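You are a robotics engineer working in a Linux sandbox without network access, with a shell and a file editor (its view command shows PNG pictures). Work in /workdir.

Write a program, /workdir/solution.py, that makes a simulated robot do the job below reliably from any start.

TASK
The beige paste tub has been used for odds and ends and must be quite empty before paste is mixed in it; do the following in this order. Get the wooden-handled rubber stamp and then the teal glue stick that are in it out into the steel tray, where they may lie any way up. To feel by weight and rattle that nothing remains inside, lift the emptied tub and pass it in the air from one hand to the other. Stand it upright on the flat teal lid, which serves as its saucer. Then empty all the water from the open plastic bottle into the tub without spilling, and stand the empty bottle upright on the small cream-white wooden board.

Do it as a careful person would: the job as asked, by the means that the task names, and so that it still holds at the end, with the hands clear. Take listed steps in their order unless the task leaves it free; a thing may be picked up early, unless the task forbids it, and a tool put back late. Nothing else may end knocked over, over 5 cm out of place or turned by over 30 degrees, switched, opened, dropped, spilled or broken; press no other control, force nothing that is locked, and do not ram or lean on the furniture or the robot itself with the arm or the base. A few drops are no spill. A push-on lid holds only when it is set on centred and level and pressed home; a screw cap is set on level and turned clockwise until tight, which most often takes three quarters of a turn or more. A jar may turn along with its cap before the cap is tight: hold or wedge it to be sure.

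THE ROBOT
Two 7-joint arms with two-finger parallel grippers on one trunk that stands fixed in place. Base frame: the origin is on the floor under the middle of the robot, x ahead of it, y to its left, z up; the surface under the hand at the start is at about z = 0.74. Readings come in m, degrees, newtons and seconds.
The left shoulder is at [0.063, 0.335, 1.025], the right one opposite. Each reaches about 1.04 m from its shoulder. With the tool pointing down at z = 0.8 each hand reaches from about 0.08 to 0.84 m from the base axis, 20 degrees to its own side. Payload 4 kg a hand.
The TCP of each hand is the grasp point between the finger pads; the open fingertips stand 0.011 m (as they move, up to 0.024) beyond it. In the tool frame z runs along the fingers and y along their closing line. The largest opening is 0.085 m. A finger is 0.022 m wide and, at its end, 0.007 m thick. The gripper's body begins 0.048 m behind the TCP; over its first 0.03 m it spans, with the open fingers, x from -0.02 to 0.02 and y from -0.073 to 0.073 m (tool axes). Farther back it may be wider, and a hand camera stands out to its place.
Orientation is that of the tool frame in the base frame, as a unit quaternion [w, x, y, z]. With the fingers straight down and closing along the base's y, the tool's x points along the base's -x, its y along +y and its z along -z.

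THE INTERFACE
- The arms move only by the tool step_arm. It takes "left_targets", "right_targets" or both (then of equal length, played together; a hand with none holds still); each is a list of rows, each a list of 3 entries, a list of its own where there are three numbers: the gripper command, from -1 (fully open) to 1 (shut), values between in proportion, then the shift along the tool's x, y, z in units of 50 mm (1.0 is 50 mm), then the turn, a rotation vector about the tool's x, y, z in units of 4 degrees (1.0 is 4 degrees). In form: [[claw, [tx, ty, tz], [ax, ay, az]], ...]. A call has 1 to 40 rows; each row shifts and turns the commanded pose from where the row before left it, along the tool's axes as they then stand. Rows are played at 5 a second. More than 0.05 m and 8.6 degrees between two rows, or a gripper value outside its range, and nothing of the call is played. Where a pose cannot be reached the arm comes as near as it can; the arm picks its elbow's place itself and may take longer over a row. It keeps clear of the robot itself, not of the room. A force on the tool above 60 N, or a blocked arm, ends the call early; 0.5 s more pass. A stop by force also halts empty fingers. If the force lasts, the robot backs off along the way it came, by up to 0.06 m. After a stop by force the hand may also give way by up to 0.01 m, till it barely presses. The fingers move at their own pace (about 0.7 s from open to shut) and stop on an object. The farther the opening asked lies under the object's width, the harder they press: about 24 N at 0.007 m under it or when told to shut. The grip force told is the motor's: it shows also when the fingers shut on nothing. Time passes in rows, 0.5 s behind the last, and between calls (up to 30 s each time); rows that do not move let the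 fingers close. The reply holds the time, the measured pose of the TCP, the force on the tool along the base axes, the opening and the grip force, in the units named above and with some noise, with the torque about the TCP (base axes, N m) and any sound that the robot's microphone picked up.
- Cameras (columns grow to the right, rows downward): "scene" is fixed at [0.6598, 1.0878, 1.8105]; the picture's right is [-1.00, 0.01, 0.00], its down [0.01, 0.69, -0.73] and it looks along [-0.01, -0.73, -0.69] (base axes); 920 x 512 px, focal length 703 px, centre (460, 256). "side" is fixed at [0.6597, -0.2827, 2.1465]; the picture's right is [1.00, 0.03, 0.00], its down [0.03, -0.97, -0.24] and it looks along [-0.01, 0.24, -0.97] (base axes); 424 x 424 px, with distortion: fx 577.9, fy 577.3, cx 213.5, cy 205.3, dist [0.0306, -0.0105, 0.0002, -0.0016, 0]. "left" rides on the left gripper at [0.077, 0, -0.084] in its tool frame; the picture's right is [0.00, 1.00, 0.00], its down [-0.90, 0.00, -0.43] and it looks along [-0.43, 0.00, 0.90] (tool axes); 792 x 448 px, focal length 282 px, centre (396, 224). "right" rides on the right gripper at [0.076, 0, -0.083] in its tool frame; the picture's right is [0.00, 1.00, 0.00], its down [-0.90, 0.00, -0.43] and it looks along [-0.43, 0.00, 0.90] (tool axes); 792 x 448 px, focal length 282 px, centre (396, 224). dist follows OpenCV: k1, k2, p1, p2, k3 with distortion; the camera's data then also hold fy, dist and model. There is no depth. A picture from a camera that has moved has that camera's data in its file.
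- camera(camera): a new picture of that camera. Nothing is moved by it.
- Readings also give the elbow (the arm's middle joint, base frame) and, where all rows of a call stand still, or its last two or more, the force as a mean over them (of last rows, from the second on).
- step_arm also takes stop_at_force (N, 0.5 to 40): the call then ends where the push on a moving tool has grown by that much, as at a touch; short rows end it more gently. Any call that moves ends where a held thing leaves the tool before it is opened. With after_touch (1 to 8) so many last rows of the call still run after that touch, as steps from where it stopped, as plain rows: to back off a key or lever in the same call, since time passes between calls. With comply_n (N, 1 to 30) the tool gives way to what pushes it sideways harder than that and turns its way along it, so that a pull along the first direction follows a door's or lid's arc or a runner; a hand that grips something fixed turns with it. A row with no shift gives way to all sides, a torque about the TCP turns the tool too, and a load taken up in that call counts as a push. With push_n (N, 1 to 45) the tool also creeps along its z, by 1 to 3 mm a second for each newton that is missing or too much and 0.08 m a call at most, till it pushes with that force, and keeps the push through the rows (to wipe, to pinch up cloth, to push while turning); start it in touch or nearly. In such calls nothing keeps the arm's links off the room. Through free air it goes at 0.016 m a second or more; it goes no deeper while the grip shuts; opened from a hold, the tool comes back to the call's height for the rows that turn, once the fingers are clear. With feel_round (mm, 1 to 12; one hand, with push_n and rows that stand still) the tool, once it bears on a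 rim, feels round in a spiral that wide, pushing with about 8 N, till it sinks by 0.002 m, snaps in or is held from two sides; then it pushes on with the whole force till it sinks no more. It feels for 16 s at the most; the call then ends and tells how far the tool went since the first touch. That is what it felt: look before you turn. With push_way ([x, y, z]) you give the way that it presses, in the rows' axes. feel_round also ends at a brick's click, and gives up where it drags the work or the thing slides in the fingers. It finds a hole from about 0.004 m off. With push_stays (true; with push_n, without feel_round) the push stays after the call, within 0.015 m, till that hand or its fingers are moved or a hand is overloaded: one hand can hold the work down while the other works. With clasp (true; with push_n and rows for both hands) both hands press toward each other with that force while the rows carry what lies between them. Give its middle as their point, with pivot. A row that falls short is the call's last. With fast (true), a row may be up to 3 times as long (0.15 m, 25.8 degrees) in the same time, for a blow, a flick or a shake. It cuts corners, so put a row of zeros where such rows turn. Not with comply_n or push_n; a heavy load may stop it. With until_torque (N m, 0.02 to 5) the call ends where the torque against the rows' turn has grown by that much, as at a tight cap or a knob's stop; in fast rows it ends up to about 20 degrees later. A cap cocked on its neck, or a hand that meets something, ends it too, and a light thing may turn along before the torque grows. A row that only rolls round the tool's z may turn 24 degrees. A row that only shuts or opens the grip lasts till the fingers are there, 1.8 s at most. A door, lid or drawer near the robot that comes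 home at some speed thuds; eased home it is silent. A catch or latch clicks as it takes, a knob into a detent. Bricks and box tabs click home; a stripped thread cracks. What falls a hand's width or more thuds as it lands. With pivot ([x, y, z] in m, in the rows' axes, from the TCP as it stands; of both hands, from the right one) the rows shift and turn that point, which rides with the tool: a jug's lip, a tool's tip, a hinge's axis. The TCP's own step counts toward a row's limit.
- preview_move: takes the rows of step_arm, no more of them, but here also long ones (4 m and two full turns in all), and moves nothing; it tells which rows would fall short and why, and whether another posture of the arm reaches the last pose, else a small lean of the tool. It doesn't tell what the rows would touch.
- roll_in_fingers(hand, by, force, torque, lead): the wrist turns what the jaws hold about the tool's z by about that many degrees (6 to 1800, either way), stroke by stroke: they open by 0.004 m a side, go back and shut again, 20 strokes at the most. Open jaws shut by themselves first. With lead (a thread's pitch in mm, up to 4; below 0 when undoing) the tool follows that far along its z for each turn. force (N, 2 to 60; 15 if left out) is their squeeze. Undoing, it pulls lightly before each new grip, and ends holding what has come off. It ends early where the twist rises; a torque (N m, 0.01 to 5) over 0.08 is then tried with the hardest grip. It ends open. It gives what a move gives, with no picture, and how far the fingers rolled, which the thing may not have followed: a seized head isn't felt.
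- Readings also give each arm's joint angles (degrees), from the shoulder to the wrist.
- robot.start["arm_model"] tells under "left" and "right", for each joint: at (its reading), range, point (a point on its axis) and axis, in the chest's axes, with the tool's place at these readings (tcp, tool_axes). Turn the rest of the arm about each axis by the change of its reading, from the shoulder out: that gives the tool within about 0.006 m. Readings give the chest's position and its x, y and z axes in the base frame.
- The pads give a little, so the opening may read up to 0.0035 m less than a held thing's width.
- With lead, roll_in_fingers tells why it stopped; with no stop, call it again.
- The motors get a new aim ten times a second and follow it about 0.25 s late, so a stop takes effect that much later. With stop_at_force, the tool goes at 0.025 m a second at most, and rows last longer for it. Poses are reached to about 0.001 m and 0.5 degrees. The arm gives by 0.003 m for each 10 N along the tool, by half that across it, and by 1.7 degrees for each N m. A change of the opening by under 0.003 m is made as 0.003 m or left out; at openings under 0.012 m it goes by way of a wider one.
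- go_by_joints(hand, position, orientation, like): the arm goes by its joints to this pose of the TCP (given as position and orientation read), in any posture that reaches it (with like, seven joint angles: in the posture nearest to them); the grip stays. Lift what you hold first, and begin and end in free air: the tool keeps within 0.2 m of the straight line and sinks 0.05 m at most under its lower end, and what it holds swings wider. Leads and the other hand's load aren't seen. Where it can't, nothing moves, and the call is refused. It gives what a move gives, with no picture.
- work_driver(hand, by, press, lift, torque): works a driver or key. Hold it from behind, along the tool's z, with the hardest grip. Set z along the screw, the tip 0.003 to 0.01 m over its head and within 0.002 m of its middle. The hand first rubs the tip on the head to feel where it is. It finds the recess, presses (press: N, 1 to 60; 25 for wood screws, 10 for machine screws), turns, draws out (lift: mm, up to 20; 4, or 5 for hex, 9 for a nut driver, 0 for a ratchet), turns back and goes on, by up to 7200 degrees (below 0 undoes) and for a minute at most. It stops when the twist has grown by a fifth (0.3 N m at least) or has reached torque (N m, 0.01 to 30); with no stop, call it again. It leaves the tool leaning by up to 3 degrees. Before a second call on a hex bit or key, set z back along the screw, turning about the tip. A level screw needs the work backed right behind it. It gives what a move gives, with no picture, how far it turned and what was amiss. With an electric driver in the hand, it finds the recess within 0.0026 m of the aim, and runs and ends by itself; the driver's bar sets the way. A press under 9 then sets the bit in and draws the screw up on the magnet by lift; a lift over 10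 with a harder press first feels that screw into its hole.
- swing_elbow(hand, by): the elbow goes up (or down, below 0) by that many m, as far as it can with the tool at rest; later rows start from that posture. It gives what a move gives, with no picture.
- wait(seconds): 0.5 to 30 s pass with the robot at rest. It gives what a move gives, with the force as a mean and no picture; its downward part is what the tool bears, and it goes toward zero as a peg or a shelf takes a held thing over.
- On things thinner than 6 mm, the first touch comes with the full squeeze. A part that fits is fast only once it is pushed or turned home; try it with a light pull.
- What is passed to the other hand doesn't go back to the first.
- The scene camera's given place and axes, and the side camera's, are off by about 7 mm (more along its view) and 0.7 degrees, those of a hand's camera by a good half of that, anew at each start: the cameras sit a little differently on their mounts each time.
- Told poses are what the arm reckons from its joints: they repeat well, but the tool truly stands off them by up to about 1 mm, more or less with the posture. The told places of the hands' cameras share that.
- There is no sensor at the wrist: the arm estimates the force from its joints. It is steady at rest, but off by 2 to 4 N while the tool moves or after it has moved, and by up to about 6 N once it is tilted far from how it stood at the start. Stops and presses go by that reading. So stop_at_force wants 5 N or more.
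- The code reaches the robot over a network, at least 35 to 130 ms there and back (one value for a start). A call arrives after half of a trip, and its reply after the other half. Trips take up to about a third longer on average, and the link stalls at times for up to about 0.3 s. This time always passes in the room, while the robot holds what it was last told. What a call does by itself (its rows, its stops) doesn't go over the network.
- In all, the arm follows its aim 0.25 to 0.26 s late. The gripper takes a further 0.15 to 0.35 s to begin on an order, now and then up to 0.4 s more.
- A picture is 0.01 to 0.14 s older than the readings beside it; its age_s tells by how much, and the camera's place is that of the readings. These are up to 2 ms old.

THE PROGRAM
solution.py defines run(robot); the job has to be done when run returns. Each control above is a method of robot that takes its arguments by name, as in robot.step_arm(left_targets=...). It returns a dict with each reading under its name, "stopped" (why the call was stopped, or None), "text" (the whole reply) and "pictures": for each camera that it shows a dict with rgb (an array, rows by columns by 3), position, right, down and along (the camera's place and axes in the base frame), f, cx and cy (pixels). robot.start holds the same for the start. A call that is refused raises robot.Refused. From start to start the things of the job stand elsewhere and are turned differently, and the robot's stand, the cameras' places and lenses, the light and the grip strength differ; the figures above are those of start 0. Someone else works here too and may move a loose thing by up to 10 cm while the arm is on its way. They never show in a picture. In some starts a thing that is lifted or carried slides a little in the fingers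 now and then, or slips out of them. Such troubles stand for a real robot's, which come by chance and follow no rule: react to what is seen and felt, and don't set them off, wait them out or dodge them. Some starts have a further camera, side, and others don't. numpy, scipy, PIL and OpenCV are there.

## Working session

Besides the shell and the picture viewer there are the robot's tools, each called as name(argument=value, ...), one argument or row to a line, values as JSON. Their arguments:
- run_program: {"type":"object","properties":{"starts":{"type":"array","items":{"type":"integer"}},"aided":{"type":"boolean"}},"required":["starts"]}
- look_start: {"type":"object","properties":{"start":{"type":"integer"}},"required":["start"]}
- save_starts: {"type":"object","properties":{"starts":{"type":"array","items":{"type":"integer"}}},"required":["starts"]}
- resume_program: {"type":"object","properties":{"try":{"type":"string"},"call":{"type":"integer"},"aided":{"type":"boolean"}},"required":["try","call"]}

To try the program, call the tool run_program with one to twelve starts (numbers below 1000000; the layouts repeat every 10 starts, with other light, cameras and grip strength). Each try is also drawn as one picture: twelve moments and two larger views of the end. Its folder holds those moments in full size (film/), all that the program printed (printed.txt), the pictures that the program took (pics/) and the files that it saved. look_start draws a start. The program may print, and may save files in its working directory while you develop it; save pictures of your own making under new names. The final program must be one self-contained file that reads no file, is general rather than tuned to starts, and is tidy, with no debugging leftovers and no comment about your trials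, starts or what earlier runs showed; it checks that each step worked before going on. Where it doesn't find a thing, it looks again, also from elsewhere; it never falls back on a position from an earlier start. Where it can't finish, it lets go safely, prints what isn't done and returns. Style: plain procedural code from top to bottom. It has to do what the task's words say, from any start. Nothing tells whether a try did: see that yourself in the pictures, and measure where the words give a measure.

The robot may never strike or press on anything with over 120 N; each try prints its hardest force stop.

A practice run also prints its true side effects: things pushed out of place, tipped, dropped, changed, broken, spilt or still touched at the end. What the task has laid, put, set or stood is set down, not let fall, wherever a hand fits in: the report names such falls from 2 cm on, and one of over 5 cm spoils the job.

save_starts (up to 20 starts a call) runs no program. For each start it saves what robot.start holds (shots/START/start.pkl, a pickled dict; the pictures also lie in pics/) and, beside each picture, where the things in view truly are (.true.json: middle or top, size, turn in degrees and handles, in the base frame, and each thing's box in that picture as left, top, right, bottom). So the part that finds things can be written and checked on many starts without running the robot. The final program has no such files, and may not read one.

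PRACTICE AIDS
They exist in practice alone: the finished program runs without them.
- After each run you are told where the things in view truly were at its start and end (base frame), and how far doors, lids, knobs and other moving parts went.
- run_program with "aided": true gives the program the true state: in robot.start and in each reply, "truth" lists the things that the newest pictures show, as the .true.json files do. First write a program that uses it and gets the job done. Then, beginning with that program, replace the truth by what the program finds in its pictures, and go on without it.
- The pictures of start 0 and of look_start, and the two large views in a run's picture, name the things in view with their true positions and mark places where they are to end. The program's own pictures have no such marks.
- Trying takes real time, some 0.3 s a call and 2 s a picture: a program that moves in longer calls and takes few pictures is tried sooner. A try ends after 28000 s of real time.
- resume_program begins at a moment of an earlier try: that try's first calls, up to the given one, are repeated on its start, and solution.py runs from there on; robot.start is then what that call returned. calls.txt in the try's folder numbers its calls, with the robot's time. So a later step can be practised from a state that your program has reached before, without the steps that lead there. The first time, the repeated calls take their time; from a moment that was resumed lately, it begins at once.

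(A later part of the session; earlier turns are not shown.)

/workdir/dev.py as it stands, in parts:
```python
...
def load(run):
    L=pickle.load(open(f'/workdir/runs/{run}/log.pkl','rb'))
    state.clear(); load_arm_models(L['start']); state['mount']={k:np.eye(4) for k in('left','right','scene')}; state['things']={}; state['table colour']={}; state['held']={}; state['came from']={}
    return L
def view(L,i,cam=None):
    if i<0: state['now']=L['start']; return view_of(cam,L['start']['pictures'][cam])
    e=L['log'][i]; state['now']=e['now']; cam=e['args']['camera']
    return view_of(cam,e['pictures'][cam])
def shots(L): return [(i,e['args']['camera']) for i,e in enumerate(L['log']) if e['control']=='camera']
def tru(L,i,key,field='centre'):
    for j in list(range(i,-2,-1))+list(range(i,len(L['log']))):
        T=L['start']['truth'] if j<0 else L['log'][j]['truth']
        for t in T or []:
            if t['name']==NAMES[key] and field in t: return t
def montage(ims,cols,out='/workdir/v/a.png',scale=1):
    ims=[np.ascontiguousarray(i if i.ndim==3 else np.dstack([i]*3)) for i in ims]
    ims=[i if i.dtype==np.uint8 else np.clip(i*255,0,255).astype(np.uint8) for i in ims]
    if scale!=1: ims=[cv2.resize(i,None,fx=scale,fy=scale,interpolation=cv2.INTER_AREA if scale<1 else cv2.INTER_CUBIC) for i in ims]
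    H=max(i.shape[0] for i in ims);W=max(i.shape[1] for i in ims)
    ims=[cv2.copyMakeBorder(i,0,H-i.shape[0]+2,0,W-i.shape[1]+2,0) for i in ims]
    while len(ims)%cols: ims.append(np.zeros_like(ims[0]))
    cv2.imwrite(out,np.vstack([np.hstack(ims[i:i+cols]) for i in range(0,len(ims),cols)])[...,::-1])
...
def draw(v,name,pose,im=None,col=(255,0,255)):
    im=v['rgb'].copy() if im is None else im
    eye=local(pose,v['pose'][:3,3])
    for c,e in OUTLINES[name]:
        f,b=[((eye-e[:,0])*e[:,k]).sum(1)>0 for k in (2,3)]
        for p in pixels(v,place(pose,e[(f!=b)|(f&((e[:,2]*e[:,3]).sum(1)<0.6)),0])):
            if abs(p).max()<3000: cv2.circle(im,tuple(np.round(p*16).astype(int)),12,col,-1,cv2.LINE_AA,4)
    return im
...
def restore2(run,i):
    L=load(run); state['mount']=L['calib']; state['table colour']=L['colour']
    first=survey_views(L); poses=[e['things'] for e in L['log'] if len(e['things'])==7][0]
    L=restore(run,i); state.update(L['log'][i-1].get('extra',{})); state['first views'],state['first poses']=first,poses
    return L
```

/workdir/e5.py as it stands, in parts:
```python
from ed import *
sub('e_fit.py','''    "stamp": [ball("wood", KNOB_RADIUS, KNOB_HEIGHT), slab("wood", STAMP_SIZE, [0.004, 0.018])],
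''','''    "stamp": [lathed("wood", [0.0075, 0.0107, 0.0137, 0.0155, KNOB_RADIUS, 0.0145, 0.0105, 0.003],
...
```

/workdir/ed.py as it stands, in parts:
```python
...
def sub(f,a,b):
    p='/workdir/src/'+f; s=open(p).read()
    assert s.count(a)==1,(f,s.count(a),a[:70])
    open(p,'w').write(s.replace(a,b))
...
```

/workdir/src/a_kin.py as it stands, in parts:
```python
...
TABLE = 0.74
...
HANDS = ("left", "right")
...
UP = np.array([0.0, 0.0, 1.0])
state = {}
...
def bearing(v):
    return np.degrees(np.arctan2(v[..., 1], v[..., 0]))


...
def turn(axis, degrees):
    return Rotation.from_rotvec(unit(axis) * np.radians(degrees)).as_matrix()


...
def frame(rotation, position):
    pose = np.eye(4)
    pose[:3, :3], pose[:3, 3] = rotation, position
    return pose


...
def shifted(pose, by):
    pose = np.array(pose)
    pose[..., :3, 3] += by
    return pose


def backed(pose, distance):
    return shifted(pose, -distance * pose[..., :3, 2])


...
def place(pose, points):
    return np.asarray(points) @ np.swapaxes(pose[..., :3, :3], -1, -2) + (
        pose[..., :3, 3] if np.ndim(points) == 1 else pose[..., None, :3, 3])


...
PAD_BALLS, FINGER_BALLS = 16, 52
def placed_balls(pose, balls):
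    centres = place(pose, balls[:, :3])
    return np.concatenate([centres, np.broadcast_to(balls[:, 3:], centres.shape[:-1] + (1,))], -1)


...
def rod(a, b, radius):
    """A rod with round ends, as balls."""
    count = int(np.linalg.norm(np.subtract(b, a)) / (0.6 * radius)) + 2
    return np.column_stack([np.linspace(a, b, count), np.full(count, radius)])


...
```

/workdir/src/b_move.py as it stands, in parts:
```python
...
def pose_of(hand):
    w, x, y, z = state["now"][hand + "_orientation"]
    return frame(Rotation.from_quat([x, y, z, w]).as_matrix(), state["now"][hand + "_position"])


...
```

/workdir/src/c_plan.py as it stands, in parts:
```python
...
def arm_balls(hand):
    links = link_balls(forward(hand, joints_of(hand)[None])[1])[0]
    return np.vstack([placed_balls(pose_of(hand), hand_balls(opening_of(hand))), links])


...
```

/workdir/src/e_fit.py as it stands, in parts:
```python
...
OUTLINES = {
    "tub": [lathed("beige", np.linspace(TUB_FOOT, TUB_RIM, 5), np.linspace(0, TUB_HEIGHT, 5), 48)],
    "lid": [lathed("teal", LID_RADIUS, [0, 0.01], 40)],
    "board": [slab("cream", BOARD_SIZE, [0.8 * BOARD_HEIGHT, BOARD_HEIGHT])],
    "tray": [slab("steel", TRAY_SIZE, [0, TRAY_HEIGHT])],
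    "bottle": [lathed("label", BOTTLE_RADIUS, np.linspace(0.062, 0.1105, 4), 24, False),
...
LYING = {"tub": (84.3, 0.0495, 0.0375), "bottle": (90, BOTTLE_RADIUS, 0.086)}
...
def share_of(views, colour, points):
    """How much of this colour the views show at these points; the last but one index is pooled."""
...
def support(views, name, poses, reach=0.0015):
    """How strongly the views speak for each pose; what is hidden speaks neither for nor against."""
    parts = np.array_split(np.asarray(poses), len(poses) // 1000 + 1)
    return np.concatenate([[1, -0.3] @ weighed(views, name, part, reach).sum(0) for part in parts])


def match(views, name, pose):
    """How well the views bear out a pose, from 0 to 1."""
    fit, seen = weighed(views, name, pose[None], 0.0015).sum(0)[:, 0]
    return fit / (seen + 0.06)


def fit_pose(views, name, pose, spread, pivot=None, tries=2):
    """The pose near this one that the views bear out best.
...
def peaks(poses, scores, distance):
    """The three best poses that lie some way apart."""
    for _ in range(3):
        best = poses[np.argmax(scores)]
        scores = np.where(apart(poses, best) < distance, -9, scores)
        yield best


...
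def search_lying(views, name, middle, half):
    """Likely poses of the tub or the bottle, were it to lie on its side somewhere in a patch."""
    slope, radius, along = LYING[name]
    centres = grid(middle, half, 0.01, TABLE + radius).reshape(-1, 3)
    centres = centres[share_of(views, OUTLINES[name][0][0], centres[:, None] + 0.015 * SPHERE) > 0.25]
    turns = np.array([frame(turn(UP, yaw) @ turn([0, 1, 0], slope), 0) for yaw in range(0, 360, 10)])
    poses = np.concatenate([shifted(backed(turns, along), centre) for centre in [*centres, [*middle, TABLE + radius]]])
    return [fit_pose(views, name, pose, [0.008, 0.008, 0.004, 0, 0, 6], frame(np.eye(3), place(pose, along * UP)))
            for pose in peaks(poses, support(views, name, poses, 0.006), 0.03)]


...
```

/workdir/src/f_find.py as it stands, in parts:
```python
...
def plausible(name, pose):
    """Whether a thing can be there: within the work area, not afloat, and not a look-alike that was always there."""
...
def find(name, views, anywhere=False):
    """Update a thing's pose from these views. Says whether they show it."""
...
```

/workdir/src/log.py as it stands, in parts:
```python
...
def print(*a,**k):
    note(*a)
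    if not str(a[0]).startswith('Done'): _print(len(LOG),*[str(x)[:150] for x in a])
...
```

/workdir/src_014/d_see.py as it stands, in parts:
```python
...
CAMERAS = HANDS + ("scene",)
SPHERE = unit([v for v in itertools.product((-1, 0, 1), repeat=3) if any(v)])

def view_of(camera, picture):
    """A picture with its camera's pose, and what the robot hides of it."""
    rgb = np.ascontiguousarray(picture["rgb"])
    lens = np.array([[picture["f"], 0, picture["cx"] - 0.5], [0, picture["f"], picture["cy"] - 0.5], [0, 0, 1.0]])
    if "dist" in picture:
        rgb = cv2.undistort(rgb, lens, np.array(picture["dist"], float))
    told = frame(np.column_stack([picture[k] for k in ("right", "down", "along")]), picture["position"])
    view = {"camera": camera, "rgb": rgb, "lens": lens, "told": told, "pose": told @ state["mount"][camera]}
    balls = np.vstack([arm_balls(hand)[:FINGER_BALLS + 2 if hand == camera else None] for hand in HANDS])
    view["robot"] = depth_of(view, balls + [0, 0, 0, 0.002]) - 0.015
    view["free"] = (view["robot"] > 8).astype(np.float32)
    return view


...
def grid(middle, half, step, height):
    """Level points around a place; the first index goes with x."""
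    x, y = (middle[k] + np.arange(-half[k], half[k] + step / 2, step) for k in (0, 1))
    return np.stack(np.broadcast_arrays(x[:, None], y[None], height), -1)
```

```bash
cd /workdir && cat src/log.py dev.py u6.py w9.py summ.py lg.sh ed.py; ls runs | tail -40
```

```text
import copy, pickle, time, sys, traceback
np.set_printoptions(precision=4, suppress=True, linewidth=200)
LOG=[]; _out=[]; _print=print
def note(*a):
    if not _out: _out.append(open('out.txt','w'))
    _out[0].write(f"[{len(LOG)} t{state['now']['t']:.0f} c{time.process_time():.0f}] "+' '.join(map(str,a))+'\n'); _out[0].flush()
def print(*a,**k):
    note(*a)
    if not str(a[0]).startswith('Done'): _print(len(LOG),*[str(x)[:150] for x in a])
class Rec:
    def __init__(s,r): s.r=r; s.start=r.start; s.Refused=r.Refused
    def __getattr__(s,control):
        def f(**arguments):
            if 'HOOK' in globals(): HOOK(s.r,control,arguments)
            try: r=getattr(s.r,control)(**arguments)
            except s.r.Refused as e: print('REFUSED',control,e); raise
            now=r if 'left_position' in r else state['now']
            LOG.append({'control':control,'args':{k:(len(v) if k.endswith('targets') else v) for k,v in arguments.items()},'stopped':r.get('stopped'),'truth':r.get('truth'),
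               'now':{k:v for k,v in now.items() if k not in('pictures','truth','arm_model')},'pictures':r.get('pictures') if control=='camera' else None,
               'things':{k:np.array(v) for k,v in state['things'].items()},'held':dict(state['held']),'extra':{k:copy.deepcopy(state.get(k)) for k in ('asked','came from','taker','wet','poured','tray spots','lost')},'stack':[x.name for x in traceback.extract_stack()][-9:-2]})
            if r.get('stopped') and 'as much as was asked' not in r['stopped']: print('STOPPED',r['stopped'])
            for l in r.get('text','').split('\n'):
                if 'sound' in l.lower() or 'heard' in l.lower(): note('SOUND',l[:150])
            return r
        return f
NAMES={'tub':'paste tub','lid':'tub lid','bottle':'water bottle','board':'primed board','tray':'steel tray','glue':'glue stick','stamp':'rubber stamp'}
def _err(name):
    p=state['things'].get(name)
    if p is None: return ''
    s=f"{middle_of(name,p).round(3).tolist()} {tilt_of(p):.0f}d"
    for e in LOG[:-4:-1]:
        for t in e['truth'] or []:
            if t['name']==NAMES[name] and 'centre' in t and name!='tray':
                d=middle_of(name,p)-t['handles'][0] if name=='stamp' else place(p,UP*t['size'][2]/2)-t['centre']
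                return s+f" ERR {(d*1000).round().astype(int).tolist()} true tilt {t.get('tilt')}"
    return s
_find=find
def find(name,views,anywhere=False):
    ok=_find(name,views,anywhere); note('  find',name,ok,_err(name),f"q{match(views,name,state['things'][name]):.2f}" if name in state['things'] else ''); return ok
_hold=check_hold
def check_hold(hand,views):
    name=load_of(hand); a=state['things'][name]; qa=match(views,name,a)
    try: return _hold(hand,views)
    finally:
        b=state['things'][name]; c=UP*(0.1 if name=='bottle' else 0.04)
        note('  hold',name,_err(name),f"q{qa:.2f}->{match(views,name,b):.2f} by {np.linalg.norm(place(a,c)-place(b,c))*1000:.0f}mm {angle_between(a[:3,2],b[:3,2]):.0f}d")
_enter=enter
def enter(hand,ways,what):
    try: k=_enter(hand,ways,what)
    except Trouble: note('  enter FAILED',hand,what,len(ways)); raise
    w=[w for w in ways if w[1]==k][0]; p=pose_of(hand)
    note('  enter',hand,what,f"n{len(ways)} k{k} s{w[0]:.2f}",'J' if 'joints' in w[2] else len(w[2]['glide']),p[:3,3].round(2).tolist(),f"y{bearing(p[:3,2]):.0f} p{90-angle_between(p[:3,2],-UP):.0f} dq{np.abs(joints_of(hand)-w[3]).max():.0f}"); return k
_touch=touch_down
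def touch_down(hand,expected):
    n=len(LOG)
    try: _touch(hand,expected)
    finally: note('  touch',hand,f"{(pose_of(hand)[2,3]-expected[2,3])*1000:.1f}mm calls {len(LOG)-n}")
_take=take
def take(hand,name,route):
    try: _take(hand,name,route)
    finally: note('  take',hand,name,opening_of(hand),state['now'][hand+'_wrist_force'])
_run=run
def run(robot):
    try: _run(Rec(robot))
    except Exception: _print(traceback.format_exc()[-900:])
    finally: pickle.dump({'start':robot.start,'log':LOG,'calib':state.get('mount'),'colour':state.get('table colour')},open('log.pkl','wb'))
import pickle,sys,os,glob
src=''.join(open(f).read() for f in sorted(glob.glob('/workdir/src/[a-g]_*.py')))
exec(compile(src,'all','exec'))
np.set_printoptions(precision=4,suppress=True,linewidth=200)
NAMES={'tub':'paste tub','lid':'tub lid','bottle':'water bottle','board':'primed board','tray':'steel tray','glue':'glue stick','stamp':'rubber stamp'}
def load(run):
    L=pickle.load(open(f'/workdir/runs/{run}/log.pkl','rb'))
    state.clear(); load_arm_models(L['start']); state['mount']={k:np.eye(4) for k in('left','right','scene')}; state['things']={}; state['table colour']={}; state['held']={}; state['came from']={}
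    return L
def view(L,i,cam=None):
    if i<0: state['now']=L['start']; return view_of(cam,L['start']['pictures'][cam])
    e=L['log'][i]; state['now']=e['now']; cam=e['args']['camera']
    return view_of(cam,e['pictures'][cam])
def shots(L): return [(i,e['args']['camera']) for i,e in enumerate(L['log']) if e['control']=='camera']
def tru(L,i,key,field='centre'):
    for j in list(range(i,-2,-1))+list(range(i,len(L['log']))):
        T=L['start']['truth'] if j<0 else L['log'][j]['truth']
        for t in T or []:
            if t['name']==NAMES[key] and field in t: return t
def montage(ims,cols,out='/workdir/v/a.png',scale=1):
    ims=[np.ascontiguousarray(i if i.ndim==3 else np.dstack([i]*3)) for i in ims]
    ims=[i if i.dtype==np.uint8 else np.clip(i*255,0,255).astype(np.uint8) for i in ims]
    if scale!=1: ims=[cv2.resize(i,None,fx=scale,fy=scale,interpolation=cv2.INTER_AREA if scale<1 else cv2.INTER_CUBIC) for i in ims]
    H=max(i.shape[0] for i in ims);W=max(i.shape[1] for i in ims)
    ims=[cv2.copyMakeBorder(i,0,H-i.shape[0]+2,0,W-i.shape[1]+2,0) for i in ims]
    while len(ims)%cols: ims.append(np.zeros_like(ims[0]))
    cv2.imwrite(out,np.vstack([np.hstack(ims[i:i+cols]) for i in range(0,len(ims),cols)])[...,::-1])
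def survey_views(L):
    return [view(L,-1,'left'),view(L,-1,'right')]+[view(L,i) for i,c in shots(L)[:4]]+[view(L,-1,'scene')]
def ready(run,cal=True):
    L=load(run); V=survey_views(L)
    for v in (V[0],V[1],V[-1]): note_table_colour(v)
    if cal: calibrate(V)
    return L,V
def draw(v,name,pose,im=None,col=(255,0,255)):
    im=v['rgb'].copy() if im is None else im
    eye=local(pose,v['pose'][:3,3])
    for c,e in OUTLINES[name]:
        f,b=[((eye-e[:,0])*e[:,k]).sum(1)>0 for k in (2,3)]
        for p in pixels(v,place(pose,e[(f!=b)|(f&((e[:,2]*e[:,3]).sum(1)<0.6)),0])):
            if abs(p).max()<3000: cv2.circle(im,tuple(np.round(p*16).astype(int)),12,col,-1,cv2.LINE_AA,4)
    return im
def true_foot(L,i,key):
    t=tru(L,i,key,'top' if key=='tray' else 'centre')
    if key=='tray': return np.array([*t['top'][:2],TABLE]),t['yaw']
    return np.array(t['centre'])-UP*t['size'][2]/2,t['yaw']
def crop(v,im,c,r=0.075,n=200,m=None):
    p=pixels(v,c); d=np.linalg.norm(c-v['pose'][:3,3]); h=r/d*v['lens'][0,0]*1.15; m=m or n
    g=np.stack(np.meshgrid(np.linspace(-h,h,n),np.linspace(-h,h,m)*m/n),-1)+p
    return sample(im,g)
def restore(run,i):
    """state as when call number i (1-based count) returned"""
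    L=load(run); e=L['log'][i-1]; state['mount']=L['calib']; state['table colour']=L['colour']; state['now']=e['now']
    state.update(things=dict(e['things']),held=dict(e['held']),lost=set(),poured=False,wet=False,taker=None,**{'came from':{}},asked={h:opening_of(h) for h in HANDS})
    for h,(n,g) in state['held'].items(): state['things'][n]=pose_of(h)@g
    return L
def views_at(L,i):
    now=state['now']; V=[view(L,j) for j in (i-3,i-2,i-1)]; state['now']=now; return V
def restore2(run,i):
    L=load(run); state['mount']=L['calib']; state['table colour']=L['colour']
    first=survey_views(L); poses=[e['things'] for e in L['log'] if len(e['things'])==7][0]
    L=restore(run,i); state.update(L['log'][i-1].get('extra',{})); state['first views'],state['first poses']=first,poses
    return L
from u5 import *
for run in sys.argv[1:]:
    o=[]
    for name in ('stamp','glue'):
        for i in finds(run,name)[1:]:
            L=restore(run,i); V=views_at(L,i); state['things']['tub']=L['log'][i]['things']['tub']
            ok=find(name,V); p=state['things'][name]; t=tru(L,i-1,name)
            d=middle_of(name,p)-t['handles'][0] if name=='stamp' else place(p,UP*t['size'][2]/2)-t['centre']
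            o.append(f"{name[0]}{'' if ok else 'MISS'}{(d*1000).round().astype(int).tolist()}{tilt_of(p):.0f}d q{match(V,name,p):.2f}")
    print(run[4:],' '.join(o),flush=True)
from dev import *
import time
for run,ids,name,anyw in eval(sys.argv[1]):
    L=restore2(run,ids[0]); V=[view(L,i-1) for i in ids]; t=tru(L,ids[-1],name); t0=time.time()
    ok=find(name,V,anyw); p=state['things'][name]
    print(run,ids,ok,((place(p,UP*t['size'][2]/2)-t['centre'])*1000).round(),int(tilt_of(p)),t['tilt'],round(match(V,name,p),2),round(time.time()-t0),'s',flush=True)
import sys,re,glob,numpy as np
for d in sorted(sum([glob.glob('runs/'+a+'*') for a in sys.argv[1:]],[])):
    T=open(d+'/out.txt').read().split('\n'); o=[]; q={}
    for l in T:
        m=re.search(r'\[(\d+) .*(find|hold) (\w+) ',l)
        if m:
            k=m[2][0]+m[3][:3]; qq=re.findall(r'(?:q|->)(\d\.\d\d)',l)
            if 'False' in l: o.append(f'{m[1]}:MISS {m[3]}'); continue
            if qq: q[k]=min(q.get(k,1),float(qq[-1]))
            e=re.search(r'(\d+)d ERR \[(.*)\] true tilt (\w+)',l)
            if e:
                v=eval(e[2]); dt=abs(int(e[1])-int(e[3])) if e[3]!='None' else 0
                if np.abs(v).max()>5 or (m[2]=='hold' and dt>4): o.append(f'{m[1]}:{k} err{list(v)} tilt{e[1]}/{e[3]}')
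            b=re.search(r'by (\d+)mm (\d+)d',l)
            if b and (int(b[1])>8 or int(b[2])>5): o.append(f'{m[1]}:{k} slid {b[1]}mm {b[2]}d')
        m=re.search(r'\[(\d+) .*touch \w+ (\S+)mm calls (\d+)',l)
        if m and (abs(float(m[2]))>5.5 or m[3]!='1'): o.append(f'{m[1]}:touch {m[2]}/{m[3]}')
        m=re.search(r'\[(\d+) .*enter \w+ (.*) n\d+ k\d+ s(\S+) (\w) ',l)
        if m and (m[4]=='J' or (float(m[3])<0.5)): o.append(f'{m[1]}:{m[2]} s{m[3]} {m[4]}')
        if 'Trying' in l or 'STOP' in l or 'SOUND' in l or 'Not done' in l or 'REFUS' in l: o.append(l.split(' ')[0][1:]+':'+l.split('] ',1)[1][:90])
    hand=re.findall(r'take (\w)\w+ (\w)',''.join(T))
    print(d[5:],' '.join(a+b for a,b in hand),'|',' '.join(f'{k}{v:.2f}'[:4]+f'{v:.2f}'[1:] for k,v in q.items() if v<0.5),'|','; '.join(o))
#!/bin/bash
# lg.sh run from to [exclude-regex]
awk -F'[][ ]' -v a=$2 -v b=$3 '$2>=a && $2<=b' runs/$1/out.txt | grep -Ev "${4:-find (lid|tray|board) True|place of rest|Done}" | sed -E 's/ t[0-9]+ c[0-9]+\] +/ /; s/^\[//; s/true tilt /t/; s/, /,/g' | cut -c1-140
import sys
def sub(f,a,b):
    p='/workdir/src/'+f; s=open(p).read()
    assert s.count(a)==1,(f,s.count(a),a[:70])
    open(p,'w').write(s.replace(a,b))
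def cut(f,a,b,new):
    """replace from marker a up to (not including) marker b"""
    p='/workdir/src/'+f; s=open(p).read()
    assert s.count(a)==1,(f,s.count(a),a[:70])
    i=s.index(a); j=s.index(b,i+1) if b else len(s)
    open(p,'w').write(s[:i]+new+s[j:])
009_start14
009_start15
009_start16
010_start20
010_start29
011_start20
011_start24
011_start27
011_start29
012_start24
013_start31
013_start32
013_start33
013_start35
013_start36
013_start37
013_start38
014_start100
014_start101
014_start102
014_start103
014_start104
014_start105
014_start106
014_start107
014_start108
014_start109
015_start102
016_start40
016_start41
016_start42
016_start43
016_start44
016_start45
017_start43
017_start50
017_start51
017_start52
017_start54
017_start57
```

```bash
cd /workdir && cat u5.py; sed -i 's/L=restore(run,i)/L=restore2(run,i)/' u6.py; (python3 u6.py 013_start31 013_start33 013_start35 013_start38 > o0.txt 2>&1 &  python3 u6.py 013_start32 013_start36 013_start37 016_start44 > o1.txt 2>&1; wait); cat o0.txt o1.txt | cut -c1-300
```

```text
from dev import *
import re
def holds(run,name): return [int(m[1]) for m in re.finditer(r'\[(\d+) .*hold '+name,open(f'runs/{run}/out.txt').read())]
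def finds(run,name): return [int(m[1]) for m in re.finditer(r'\[(\d+) .*find '+name,open(f'runs/{run}/out.txt').read())]
def after(run,i):
    """state just after the computing that followed call i"""
    L=restore(run,i)
    if i<len(L['log']):
        e=L['log'][i]; state['things']=dict(e['things'])
    return L
if __name__=='__main__':
  ims=[];B=[]
  for run in ('013_start33','013_start35','013_start31'):
    for i in np.array(holds(run,'bottle'))[[3,6]]:
        L=after(run,i); p=state['things']['bottle']; h=holder_of('bottle'); V=views_at(L,i)
        print(run,i,[agreement(v,'bottle',p[None],0.001)[:,0].round(2).tolist() for v in V])
        for v in V:
            if v['camera']==h: ims.append(draw(v,'bottle',p)[:,246:546])
    for i in finds(run,'stamp')[1:3]:
        L=after(run,i); p=state['things']['stamp']; V=views_at(L,i)
        v=min(V,key=lambda v:np.linalg.norm(v['pose'][:3,3]-p[:3,3])); B.append(crop(v,draw(v,'stamp',p),place(p,UP*0.035),0.05,300,448))
  montage(ims+B,6)
start31 s[-1, 0, 1]0d q0.54 s[0, 0, 1]0d q0.52 g[0, -2, -1]0d q0.71 g[2, -2, 0]0d q0.63
start33 s[0, 0, 1]0d q0.64 s[0, -1, 1]0d q0.55 g[0, -1, -1]0d q0.68 g[1, -2, 0]0d q0.68
start35 s[-1, -1, 0]0d q0.63 s[1, -1, 1]0d q0.56 g[0, -1, -1]0d q0.68 g[0, 0, -1]0d q0.73 g[0, -1, 0]0d q0.71
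start38 s[1, 1, 2]0d q0.60 s[1, 1, 1]0d q0.53 g[1, 0, -1]0d q0.71 g[0, 1, -1]0d q0.70 g[0, 0, 0]0d q0.68
start32 s[0, -1, -1]0d q0.68 s[1, -1, 1]0d q0.57 g[0, 0, -1]0d q0.68 g[0, 0, 0]0d q0.72
start36 s[-1, 0, -2]0d q0.56 s[-1, -1, 1]0d q0.56 g[-2, 0, -1]0d q0.65 g[-1, -2, 0]0d q0.64
start37 s[-1, -1, 1]0d q0.62 s[0, -1, 1]0d q0.61 g[1, 0, -1]0d q0.62 g[0, 0, 0]0d q0.68
start44 s[-1, 0, 0]0d q0.55 s[1, 1, 1]0d q0.51 g[1, 0, -1]0d q0.73 g[1, 1, -1]0d q0.71 g[1, 1, 0]0d q0.60
```

```bash
cd /workdir && ./lg.sh 017_start57 190 300 | head -70
```

```text
193 hold bottle [0.584,-0.138,0.894] 100d ERR [1,-1,-1] t99 q0.54->0.57 by 2mm 1d
198 hold bottle [0.549,-0.016,0.998] 133d ERR [-1,-1,-1] t132 q0.46->0.51 by 3mm 1d
204 HOOK ('tip','bottle','stand_bottle enter',0.7)
205 enter FAILED left the board 262
205 Trying again,as the bottle has slipped out of the left hand.
211 find tub True [0.403,-0.013,0.753] 0d ERR [0,-2,-1] t0 q0.73
211 find bottle False [0.769,0.238,0.74] 63d ERR [-47,171,18] t90 q0.00
211 find glue True [0.54,0.235,0.823] 0d ERR [-1,-3,0] t0 q0.70
211 find stamp True [0.488,0.201,0.806] 0d ERR [2,-3,1] t0 q0.42
212 enter left a view n363 k39 s2.42 1 [0.7,0.31,0.97] y-46 p65 dq1
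214 find bottle True [0.438,-0.59,0.765] 90d ERR [-354,-467,-6] t90 q0.43
216 enter right the bottle n12 k60 s1.39 1 [0.5,-0.46,0.87] y-113 p70 dq14
219 find bottle True [0.552,-0.6,0.74] 0d ERR [-283,-575,76] t90 q0.59
220 enter right the bottle n12 k15 s1.22 1 [0.48,-0.67,0.89] y45 p20 dq14
223 find bottle True [0.717,-0.755,0.742] 4d ERR [-125,-731,77] t90 q0.39
224 enter right the bottle n12 k13 s1.11 1 [0.61,-0.78,0.88] y15 p16 dq12
227 find bottle True [0.568,-0.781,0.739] 12d ERR [-288,-760,73] t90 q0.49
227 enter FAILED right the bottle 12
227 Trying again,as the right hand finds no way to the bottle.
237 find tub True [0.403,-0.013,0.753] 0d ERR [0,-2,-1] t0 q0.74
237 find bottle True [0.782,-0.663,0.771] 90d ERR [-123,-719,0] t90 q0.45
237 find glue True [0.54,0.236,0.823] 0d ERR [-1,-2,0] t0 q0.71
237 find stamp True [0.487,0.201,0.806] 0d ERR [1,-3,1] t0 q0.43
238 enter FAILED left the bottle 0
238 Trying again,as the left hand finds no way to the bottle.
241 find tub True [0.403,-0.013,0.753] 0d ERR [0,-2,-1] t0 q0.74
241 find bottle True [0.782,-0.663,0.771] 90d ERR [-123,-718,0] t90 q0.46
241 find glue True [0.54,0.236,0.823] 0d ERR [-1,-2,0] t0 q0.71
241 find stamp True [0.488,0.201,0.806] 0d ERR [2,-3,1] t0 q0.43
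243 enter right the bottle n12 k85 s1.32 1 [0.67,-0.75,0.87] y14 p65 dq10
246 find bottle True [0.743,-0.826,0.74] 0d ERR [-92,-801,76] t90 q0.52
247 enter right the bottle n12 k7 s1.36 1 [0.72,-0.73,0.88] y-75 p20 dq101
250 find bottle True [0.715,-0.918,0.765] 90d ERR [-63,-803,-6] t90 q0.41
250 enter FAILED right the bottle 0
250 Trying again,as the right hand finds no way to the bottle.
256 find tub True [0.403,-0.012,0.753] 0d ERR [0,-1,-1] t0 q0.74
256 find bottle True [0.723,-0.811,0.74] 0d ERR [-112,-786,76] t90 q0.45
256 find glue True [0.54,0.236,0.823] 0d ERR [-1,-2,0] t0 q0.68
256 find stamp True [0.486,0.201,0.806] 0d ERR [0,-3,1] t0 q0.43
257 enter FAILED left the bottle 0
257 Trying again,as the left hand finds no way to the bottle.
260 find tub True [0.403,-0.013,0.753] 0d ERR [0,-2,-1] t0 q0.74
260 find bottle True [0.724,-0.811,0.74] 0d ERR [-111,-786,76] t90 q0.44
260 find glue True [0.54,0.236,0.823] 0d ERR [-1,-2,0] t0 q0.67
260 find stamp True [0.486,0.201,0.806] 0d ERR [0,-3,1] t0 q0.42
262 enter right the bottle n12 k8 s1.31 4 [0.67,-0.72,0.88] y-60 p20 dq19
265 find bottle True [0.629,-0.705,0.743] 16d ERR [-210,-650,75] t90 q0.55
266 enter right the bottle n12 k13 s1.38 1 [0.53,-0.69,0.89] y9 p22 dq17
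269 find bottle True [0.501,-0.777,0.742] 24d ERR [-359,-715,68] t90 q0.38
270 enter right the bottle n12 k14 s1.05 1 [0.38,-0.78,0.87] y22 p16 dq11
273 find bottle True [0.38,-0.857,0.738] 18d ERR [-486,-823,68] t90 q0.40
273 enter FAILED right the bottle 12
273 Trying again,as the right hand finds no way to the bottle.
283 find tub True [0.403,-0.013,0.753] 0d ERR [0,-2,-1] t0 q0.73
283 find bottle False [0.38,-0.857,0.738] 18d ERR [-486,-823,68] t90 q0.00
283 find glue True [0.54,0.236,0.823] 0d ERR [-1,-2,0] t0 q0.70
283 find stamp True [0.488,0.201,0.806] 0d ERR [2,-3,1] t0 q0.42
284 enter right a view n381 k47 s2.44 1 [0.28,-0.83,0.97] y-15 p65 dq1
286 find bottle True [0.515,-0.745,0.739] 3d ERR [-321,-713,74] t90 q0.41
287 enter FAILED left the bottle 0
287 Trying again,as the left hand finds no way to the bottle.
290 find tub True [0.403,-0.012,0.753] 0d ERR [0,-1,-1] t0 q0.74
290 find bottle True [0.661,-0.677,0.774] 90d ERR [-254,-722,3] t90 q0.45
290 find glue True [0.54,0.236,0.823] 0d ERR [-1,-2,0] t0 q0.70
290 find stamp True [0.488,0.201,0.806] 0d ERR [2,-3,1] t0 q0.42
292 enter right the bottle n12 k133 s1.02 1 [0.54,-0.75,0.87] y18 p57 dq11
295 find bottle True [0.742,-0.751,0.74] 0d ERR [-93,-726,76] t90 q0.42
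296 STOPPED stopped in row 5 (right hand): the force on the tool passed its limit at 72 N (the readings are from after the stop); the comman
296 enter FAILED right the bottle 12
296 Trying again,as the right hand was stopped: stopped in row 5 (right hand): the force on the tool passed its limit at 72 N (the readings 
```

```bash
cd /workdir && python3 - <<'E'
from dev import *
L=load('017_start57')
print([(i+1,c) for i,c in shots(L) if 204<i<240])
for i in (204,205,206,208,210,213,218,226,236):
    t=[t for t in L['log'][i]['truth'] or [] if t['name']=='water bottle']
    print(i+1,L['log'][i]['control'],[(np.round(x.get('centre',[0]),3).tolist(),x.get('tilt')) for x in t])
E
python3 w9.py "[('017_start57',[209,210,211],'bottle',True),('017_start57',[209,210,211,213],'bottle',True),('017_start57',[235,236,237],'bottle',True)]"
```

```text
[(209, 'left'), (210, 'right'), (211, 'scene'), (213, 'left'), (217, 'left'), (218, 'right'), (219, 'scene'), (221, 'left'), (222, 'right'), (223, 'scene'), (225, 'left'), (226, 'right'), (227, 'scene'), (235, 'left'), (236, 'right'), (237, 'scene'), (239, 'left'), (240, 'right')]
205 step_arm [([0.836, -0.023, 0.771], 90)]
206 step_arm [([0.835, -0.025, 0.771], 90)]
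207 step_arm [([0.835, -0.025, 0.771], 90)]
209 camera [([0.835, -0.025, 0.771], 90)]
211 camera [([0.835, -0.025, 0.771], 90)]
214 step_arm [([0.835, -0.025, 0.771], 90)]
219 camera [([0.835, -0.025, 0.771], 90)]
227 camera [([0.835, -0.025, 0.771], 90)]
237 camera [([0.835, -0.025, 0.771], 90)]
017_start57 [209, 210, 211] True [-478. -554.   76.] 0 90 0.33 23 s
017_start57 [209, 210, 211, 213] True [-478. -554.   76.] 0 90 0.33 31 s
017_start57 [235, 236, 237] True [-428. -585.    1.] 89 90 0.53 4 s
```

```bash
cd /workdir && python3 - <<'E'
from dev import *
L=restore2('017_start57',209)
V=[view(L,i-1) for i in (209,210,211,213)]
t=tru(L,211,'bottle'); print(t)
ok=find('bottle',V[:3],True); p=state['things']['bottle']; print(p[:3,3], match(V[:3],'bottle',p), match(state['first views'],'bottle',p))
montage([draw(v,'bottle',p) for v in V],2,scale=0.9)
E
```

```text
{'name': 'water bottle', 'centre': [0.835, -0.025, 0.771], 'size': [0.064, 0.064, 0.213], 'yaw': 79.0, 'tilt': 90, 'foot_top_z': [0.732, 0.811]}
[ 0.3565 -0.5787  0.74  ] 0.32986901470116176 0.0820838132579662
```

View /workdir/v/a.png

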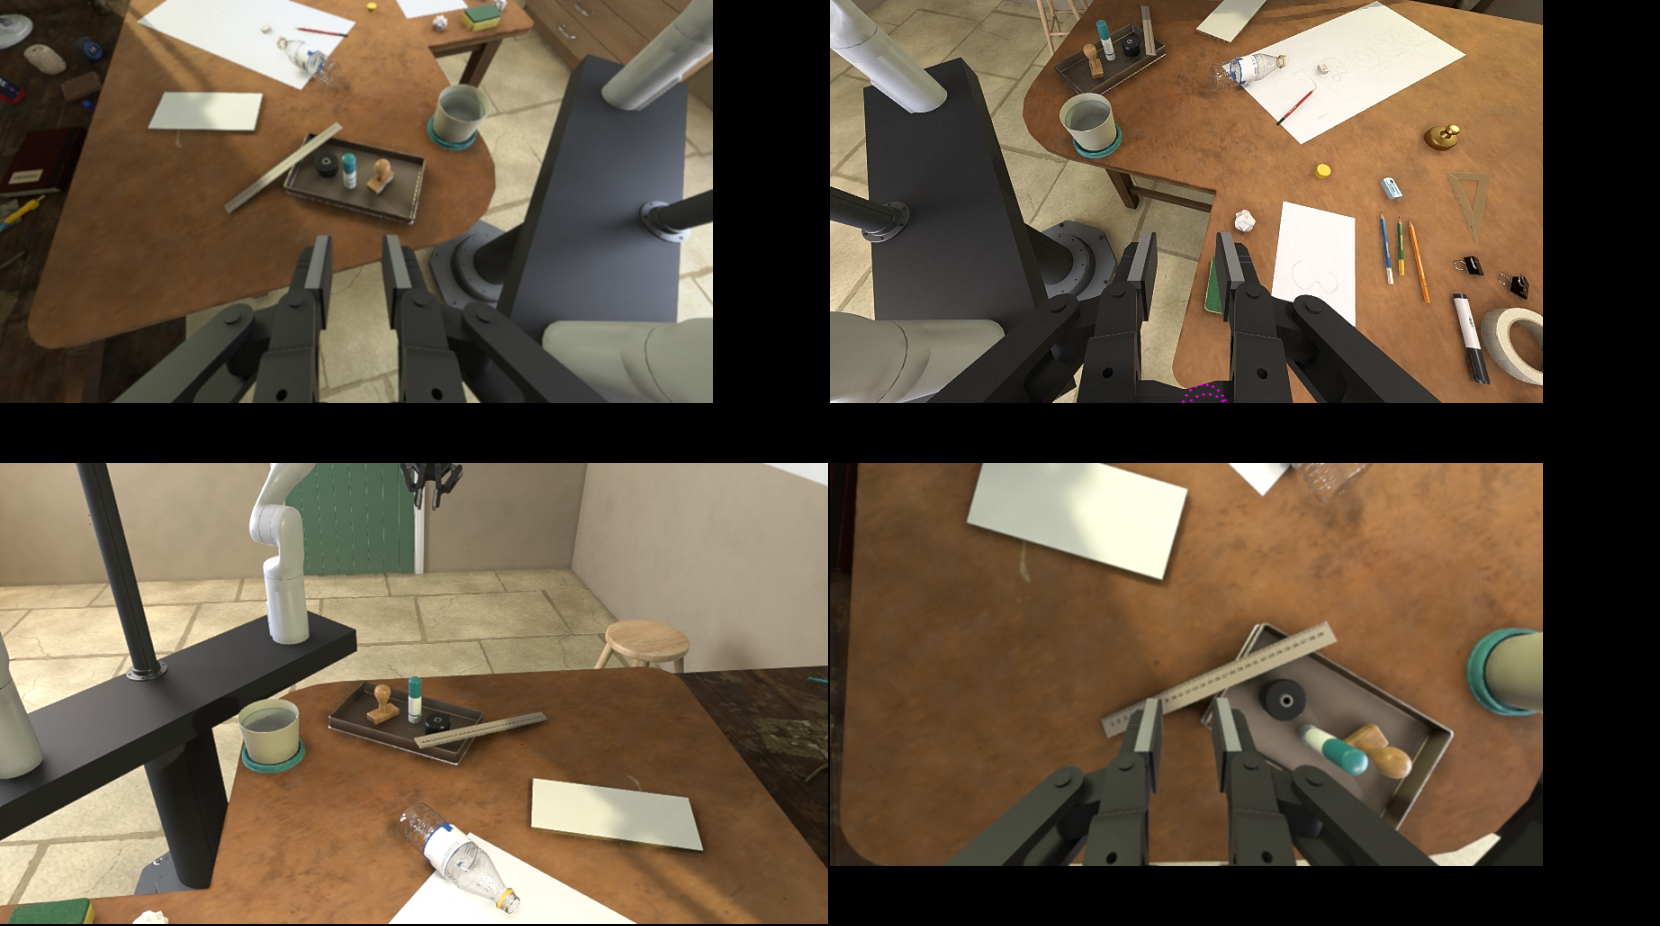

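```bash
cd /workdir && python3 - <<'E'
from dev import *
L=restore2('017_start57',209)
V=[view(L,i-1) for i in (209,210,211)]
ims=[]
for v in V[:2]:
    im=v['rgb'].copy(); im[v['free']<0.5]=im[v['free']<0.5]//2+np.array([0,90,0],np.uint8); ims.append(im)
c=np.array([0.835,-0.025,0.771])
for p in search_lying(V,'bottle',c[:2],(0.05,0.05)): print('near',place(p,0.106*UP),bearing(p[:3,2]),support(V,'bottle',[p]),match(V,'bottle',p),plausible('bottle',p),match(state['first views'],'bottle',p))
p=search_lying(V,'bottle',c[:2],(0.05,0.05))[0]
ims+=[draw(v,'bottle',p) for v in V[1:]]
for p in search_lying(V,'bottle',*AREA): print('area',place(p,0.106*UP),bearing(p[:3,2]),support(V,'bottle',[p]),match(V,'bottle',p),plausible('bottle',p),match(state['first views'],'bottle',p))
montage(ims,2,scale=0.9)
E
```

```text
near [ 0.8346 -0.0251  0.7713] -10.93819976856172 [0.242] 0.4258894241561315 True 0.008292290483055515
near [ 0.796  -0.0176  0.7717] 167.51818951842358 [-0.0546] 0.25514113609212674 True 0.011406806420868856
near [ 0.815  -0.0025  0.7687] 52.25779908769594 [-0.2477] 0.14926792739628988 True 0.024786969205712533
area [ 0.481  -0.4927  0.7653] 66.08753301472406 [0.0825] 0.432866903540085 False 0.2708918806062867
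area [ 0.704  -0.5072  0.7708] -49.47785241573499 [0.0215] 0.3041837562381054 True 0.020693579635644298
area [ 0.6867 -0.5231  0.7717] -36.89954622804194 [0.0239] 0.30663168177103034 True 0.04894473224262656
```

View /workdir/v/a.png

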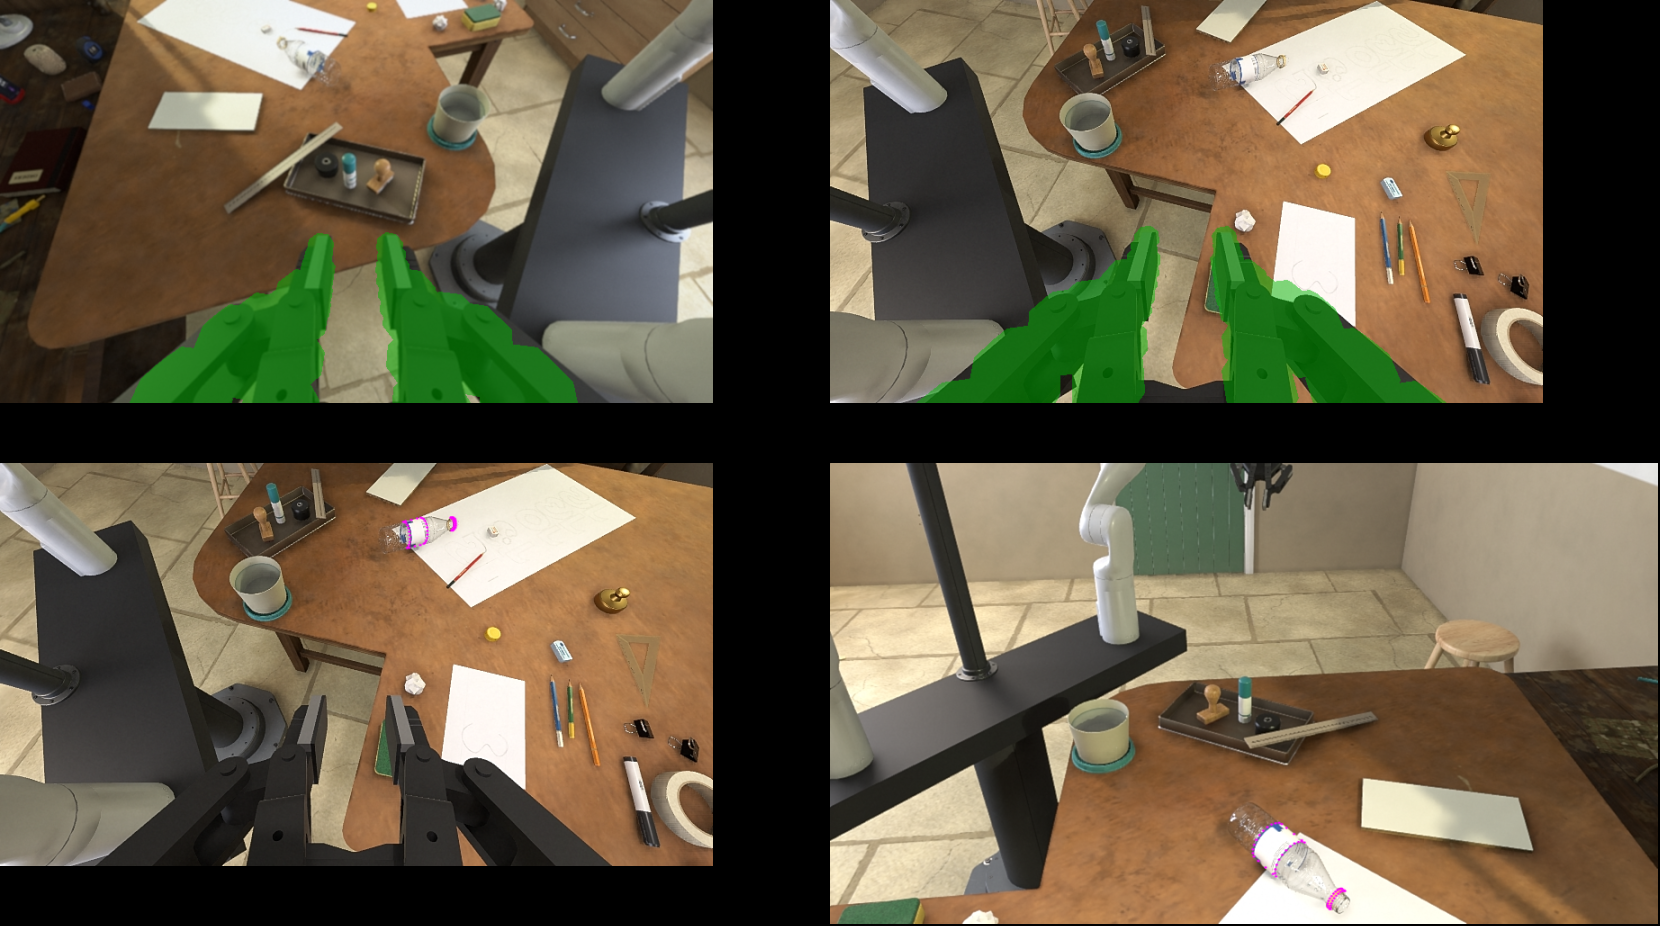

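```bash
cd /workdir && cat > e6.py <<'E'
from ed import *
sub('d_see.py','''    balls = np.vstack([arm_balls(hand)[:FINGER_BALLS + 2 if hand == camera else None] for hand in HANDS])
''','''    balls = np.vstack([arm_balls(hand)[:FINGER_BALLS if hand == camera else None] for hand in HANDS]
                      + [placed_balls(pose_of(hand), PALM) for hand in HANDS])
''')
sub('d_see.py','''SPHERE = unit''','''PALM = rod([0.012, -0.055, -0.061], [0.012, 0.055, -0.061], 0.01)
SPHERE = unit''')
sub('e_fit.py','''    return [fit_pose(views, name, pose, [0.008, 0.008, 0.004, 0, 0, 6], frame(np.eye(3), place(pose, along * UP)))
            for pose in peaks(poses, support(views, name, poses, 0.006), 0.03)]
''','''    scores = support(views, name, poses, 0.006)
    for colour, edges in OUTLINES[name][1:]:
        scores += 3 * np.minimum(share_of(views, colour, place(poses, edges[0, 0] * UP + 0.012 * SPHERE)), 0.1)
    return [fit_pose(views, name, pose, [0.008, 0.008, 0.004, 0, 0, 6], frame(np.eye(3), place(pose, along * UP)))
            for pose in peaks(poses, scores, 0.03)]
''')
E
python3 e6.py; python3 - <<'E'
from dev import *
L=restore2('017_start57',209)
V=[view(L,i-1) for i in (209,210,211)]
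ims=[]
for v in V[:2]:
    im=v['rgb'].copy(); im[v['free']<0.5]=im[v['free']<0.5]//2+np.array([0,90,0],np.uint8); ims.append(im)
for p in search_lying(V,'bottle',*AREA): print('area',place(p,0.106*UP),bearing(p[:3,2]),support(V,'bottle',[p]),match(V,'bottle',p),plausible('bottle',p),match(state['first views'],'bottle',p))
montage(ims,2,scale=0.6)
E
python3 w9.py "[('017_start57',[209,210,211],'bottle',True),('017_start57',[209,210,211,213],'bottle',True)]"
```

```text
area [ 0.481  -0.4927  0.7653] 66.08753301472406 [0.0825] 0.432866903540085 False 0.2708918806062867
area [ 0.704  -0.5072  0.7708] -49.47785241573499 [0.0215] 0.3041837562381054 True 0.020693579635644298
area [ 0.6867 -0.5231  0.7717] -36.89954622804194 [0.0239] 0.30663168177103034 True 0.04894473224262656
017_start57 [209, 210, 211] True [-148. -498.    1.] 89 90 0.31 25 s
017_start57 [209, 210, 211, 213] True [-148. -498.    1.] 89 90 0.31 32 s
```

View /workdir/v/a.png

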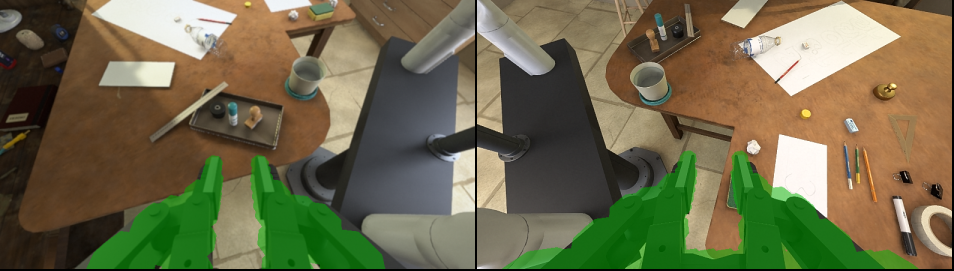

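```bash
cd /workdir && python3 - <<'E'
from dev import *
L=restore2('017_start57',209)
V=[view(L,i-1) for i in (209,210,211)]
name='bottle'; views=V
slope, radius, along = LYING[name]
centres = grid(*AREA, 0.01, TABLE + radius).reshape(-1, 3)
sh=share_of(views, OUTLINES[name][0][0], centres[:, None] + 0.015 * SPHERE)
print(len(centres),(sh>0.25).sum()); centres=centres[sh>0.25]
turns = np.array([frame(turn(UP, yaw) @ turn([0, 1, 0], slope), 0) for yaw in range(0, 360, 10)])
poses = np.concatenate([shifted(backed(turns, along), centre) for centre in centres])
s=support(views,name,poses,0.006)
y=share_of(views,'yellow',place(poses,0.199*UP+0.012*SPHERE))
near=(np.linalg.norm(place(poses,0.106*UP)-[0.835,-0.025,0.771],axis=1)<0.012)&(np.abs(bearing(poses[:,:3,2])+11)<8)
print(s[near],y[near])
o=np.argsort(-s-3*np.minimum(y,.1))
print([(place(poses[k],0.106*UP)[:2].round(2).tolist(),round(s[k],2),round(y[k],2)) for k in o[:12]])
print('rank',np.flatnonzero(near[o])[:3])
f=support(state['first views'],name,poses[o[:3000]],0.006)
print(f[:12], f[near[o[:3000]]])
E
```

```text
11011 5634
[-0.4185 -0.2092 -0.3892 -0.2914] [0.0152 0.0263 0.0399 0.0623]
[([0.48, -0.49], np.float64(0.1), np.float32(0.36)), ([0.7, -0.51], np.float64(0.09), np.float32(0.32)), ([0.69, -0.52], np.float64(0.07), np.float32(0.28)), ([0.68, -0.53], np.float64(0.06), np.float32(0.27)), ([0.7, -0.51], np.float64(0.05), np.float32(0.26)), ([0.73, -0.49], np.float64(0.03), np.float32(0.27)), ([0.85, -0.43], np.float64(0.02), np.float32(0.7)), ([0.72, -0.45], np.float64(0.02), np.float32(0.17)), ([0.69, -0.52], np.float64(0.01), np.float32(0.17)), ([0.72, -0.5], np.float64(0.01), np.float32(0.34)), ([0.84, -0.44], np.float64(0.0), np.float32(0.65)), ([0.71, -0.5], np.float64(-0.0), np.float32(0.26))]
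rank [ 3562  4368 17363]
[ 0.0282 -0.9736 -0.869  -0.7861 -0.9063 -0.9769 -0.8447 -1.0874 -0.9965 -0.9592 -1.019  -0.9623] []
```

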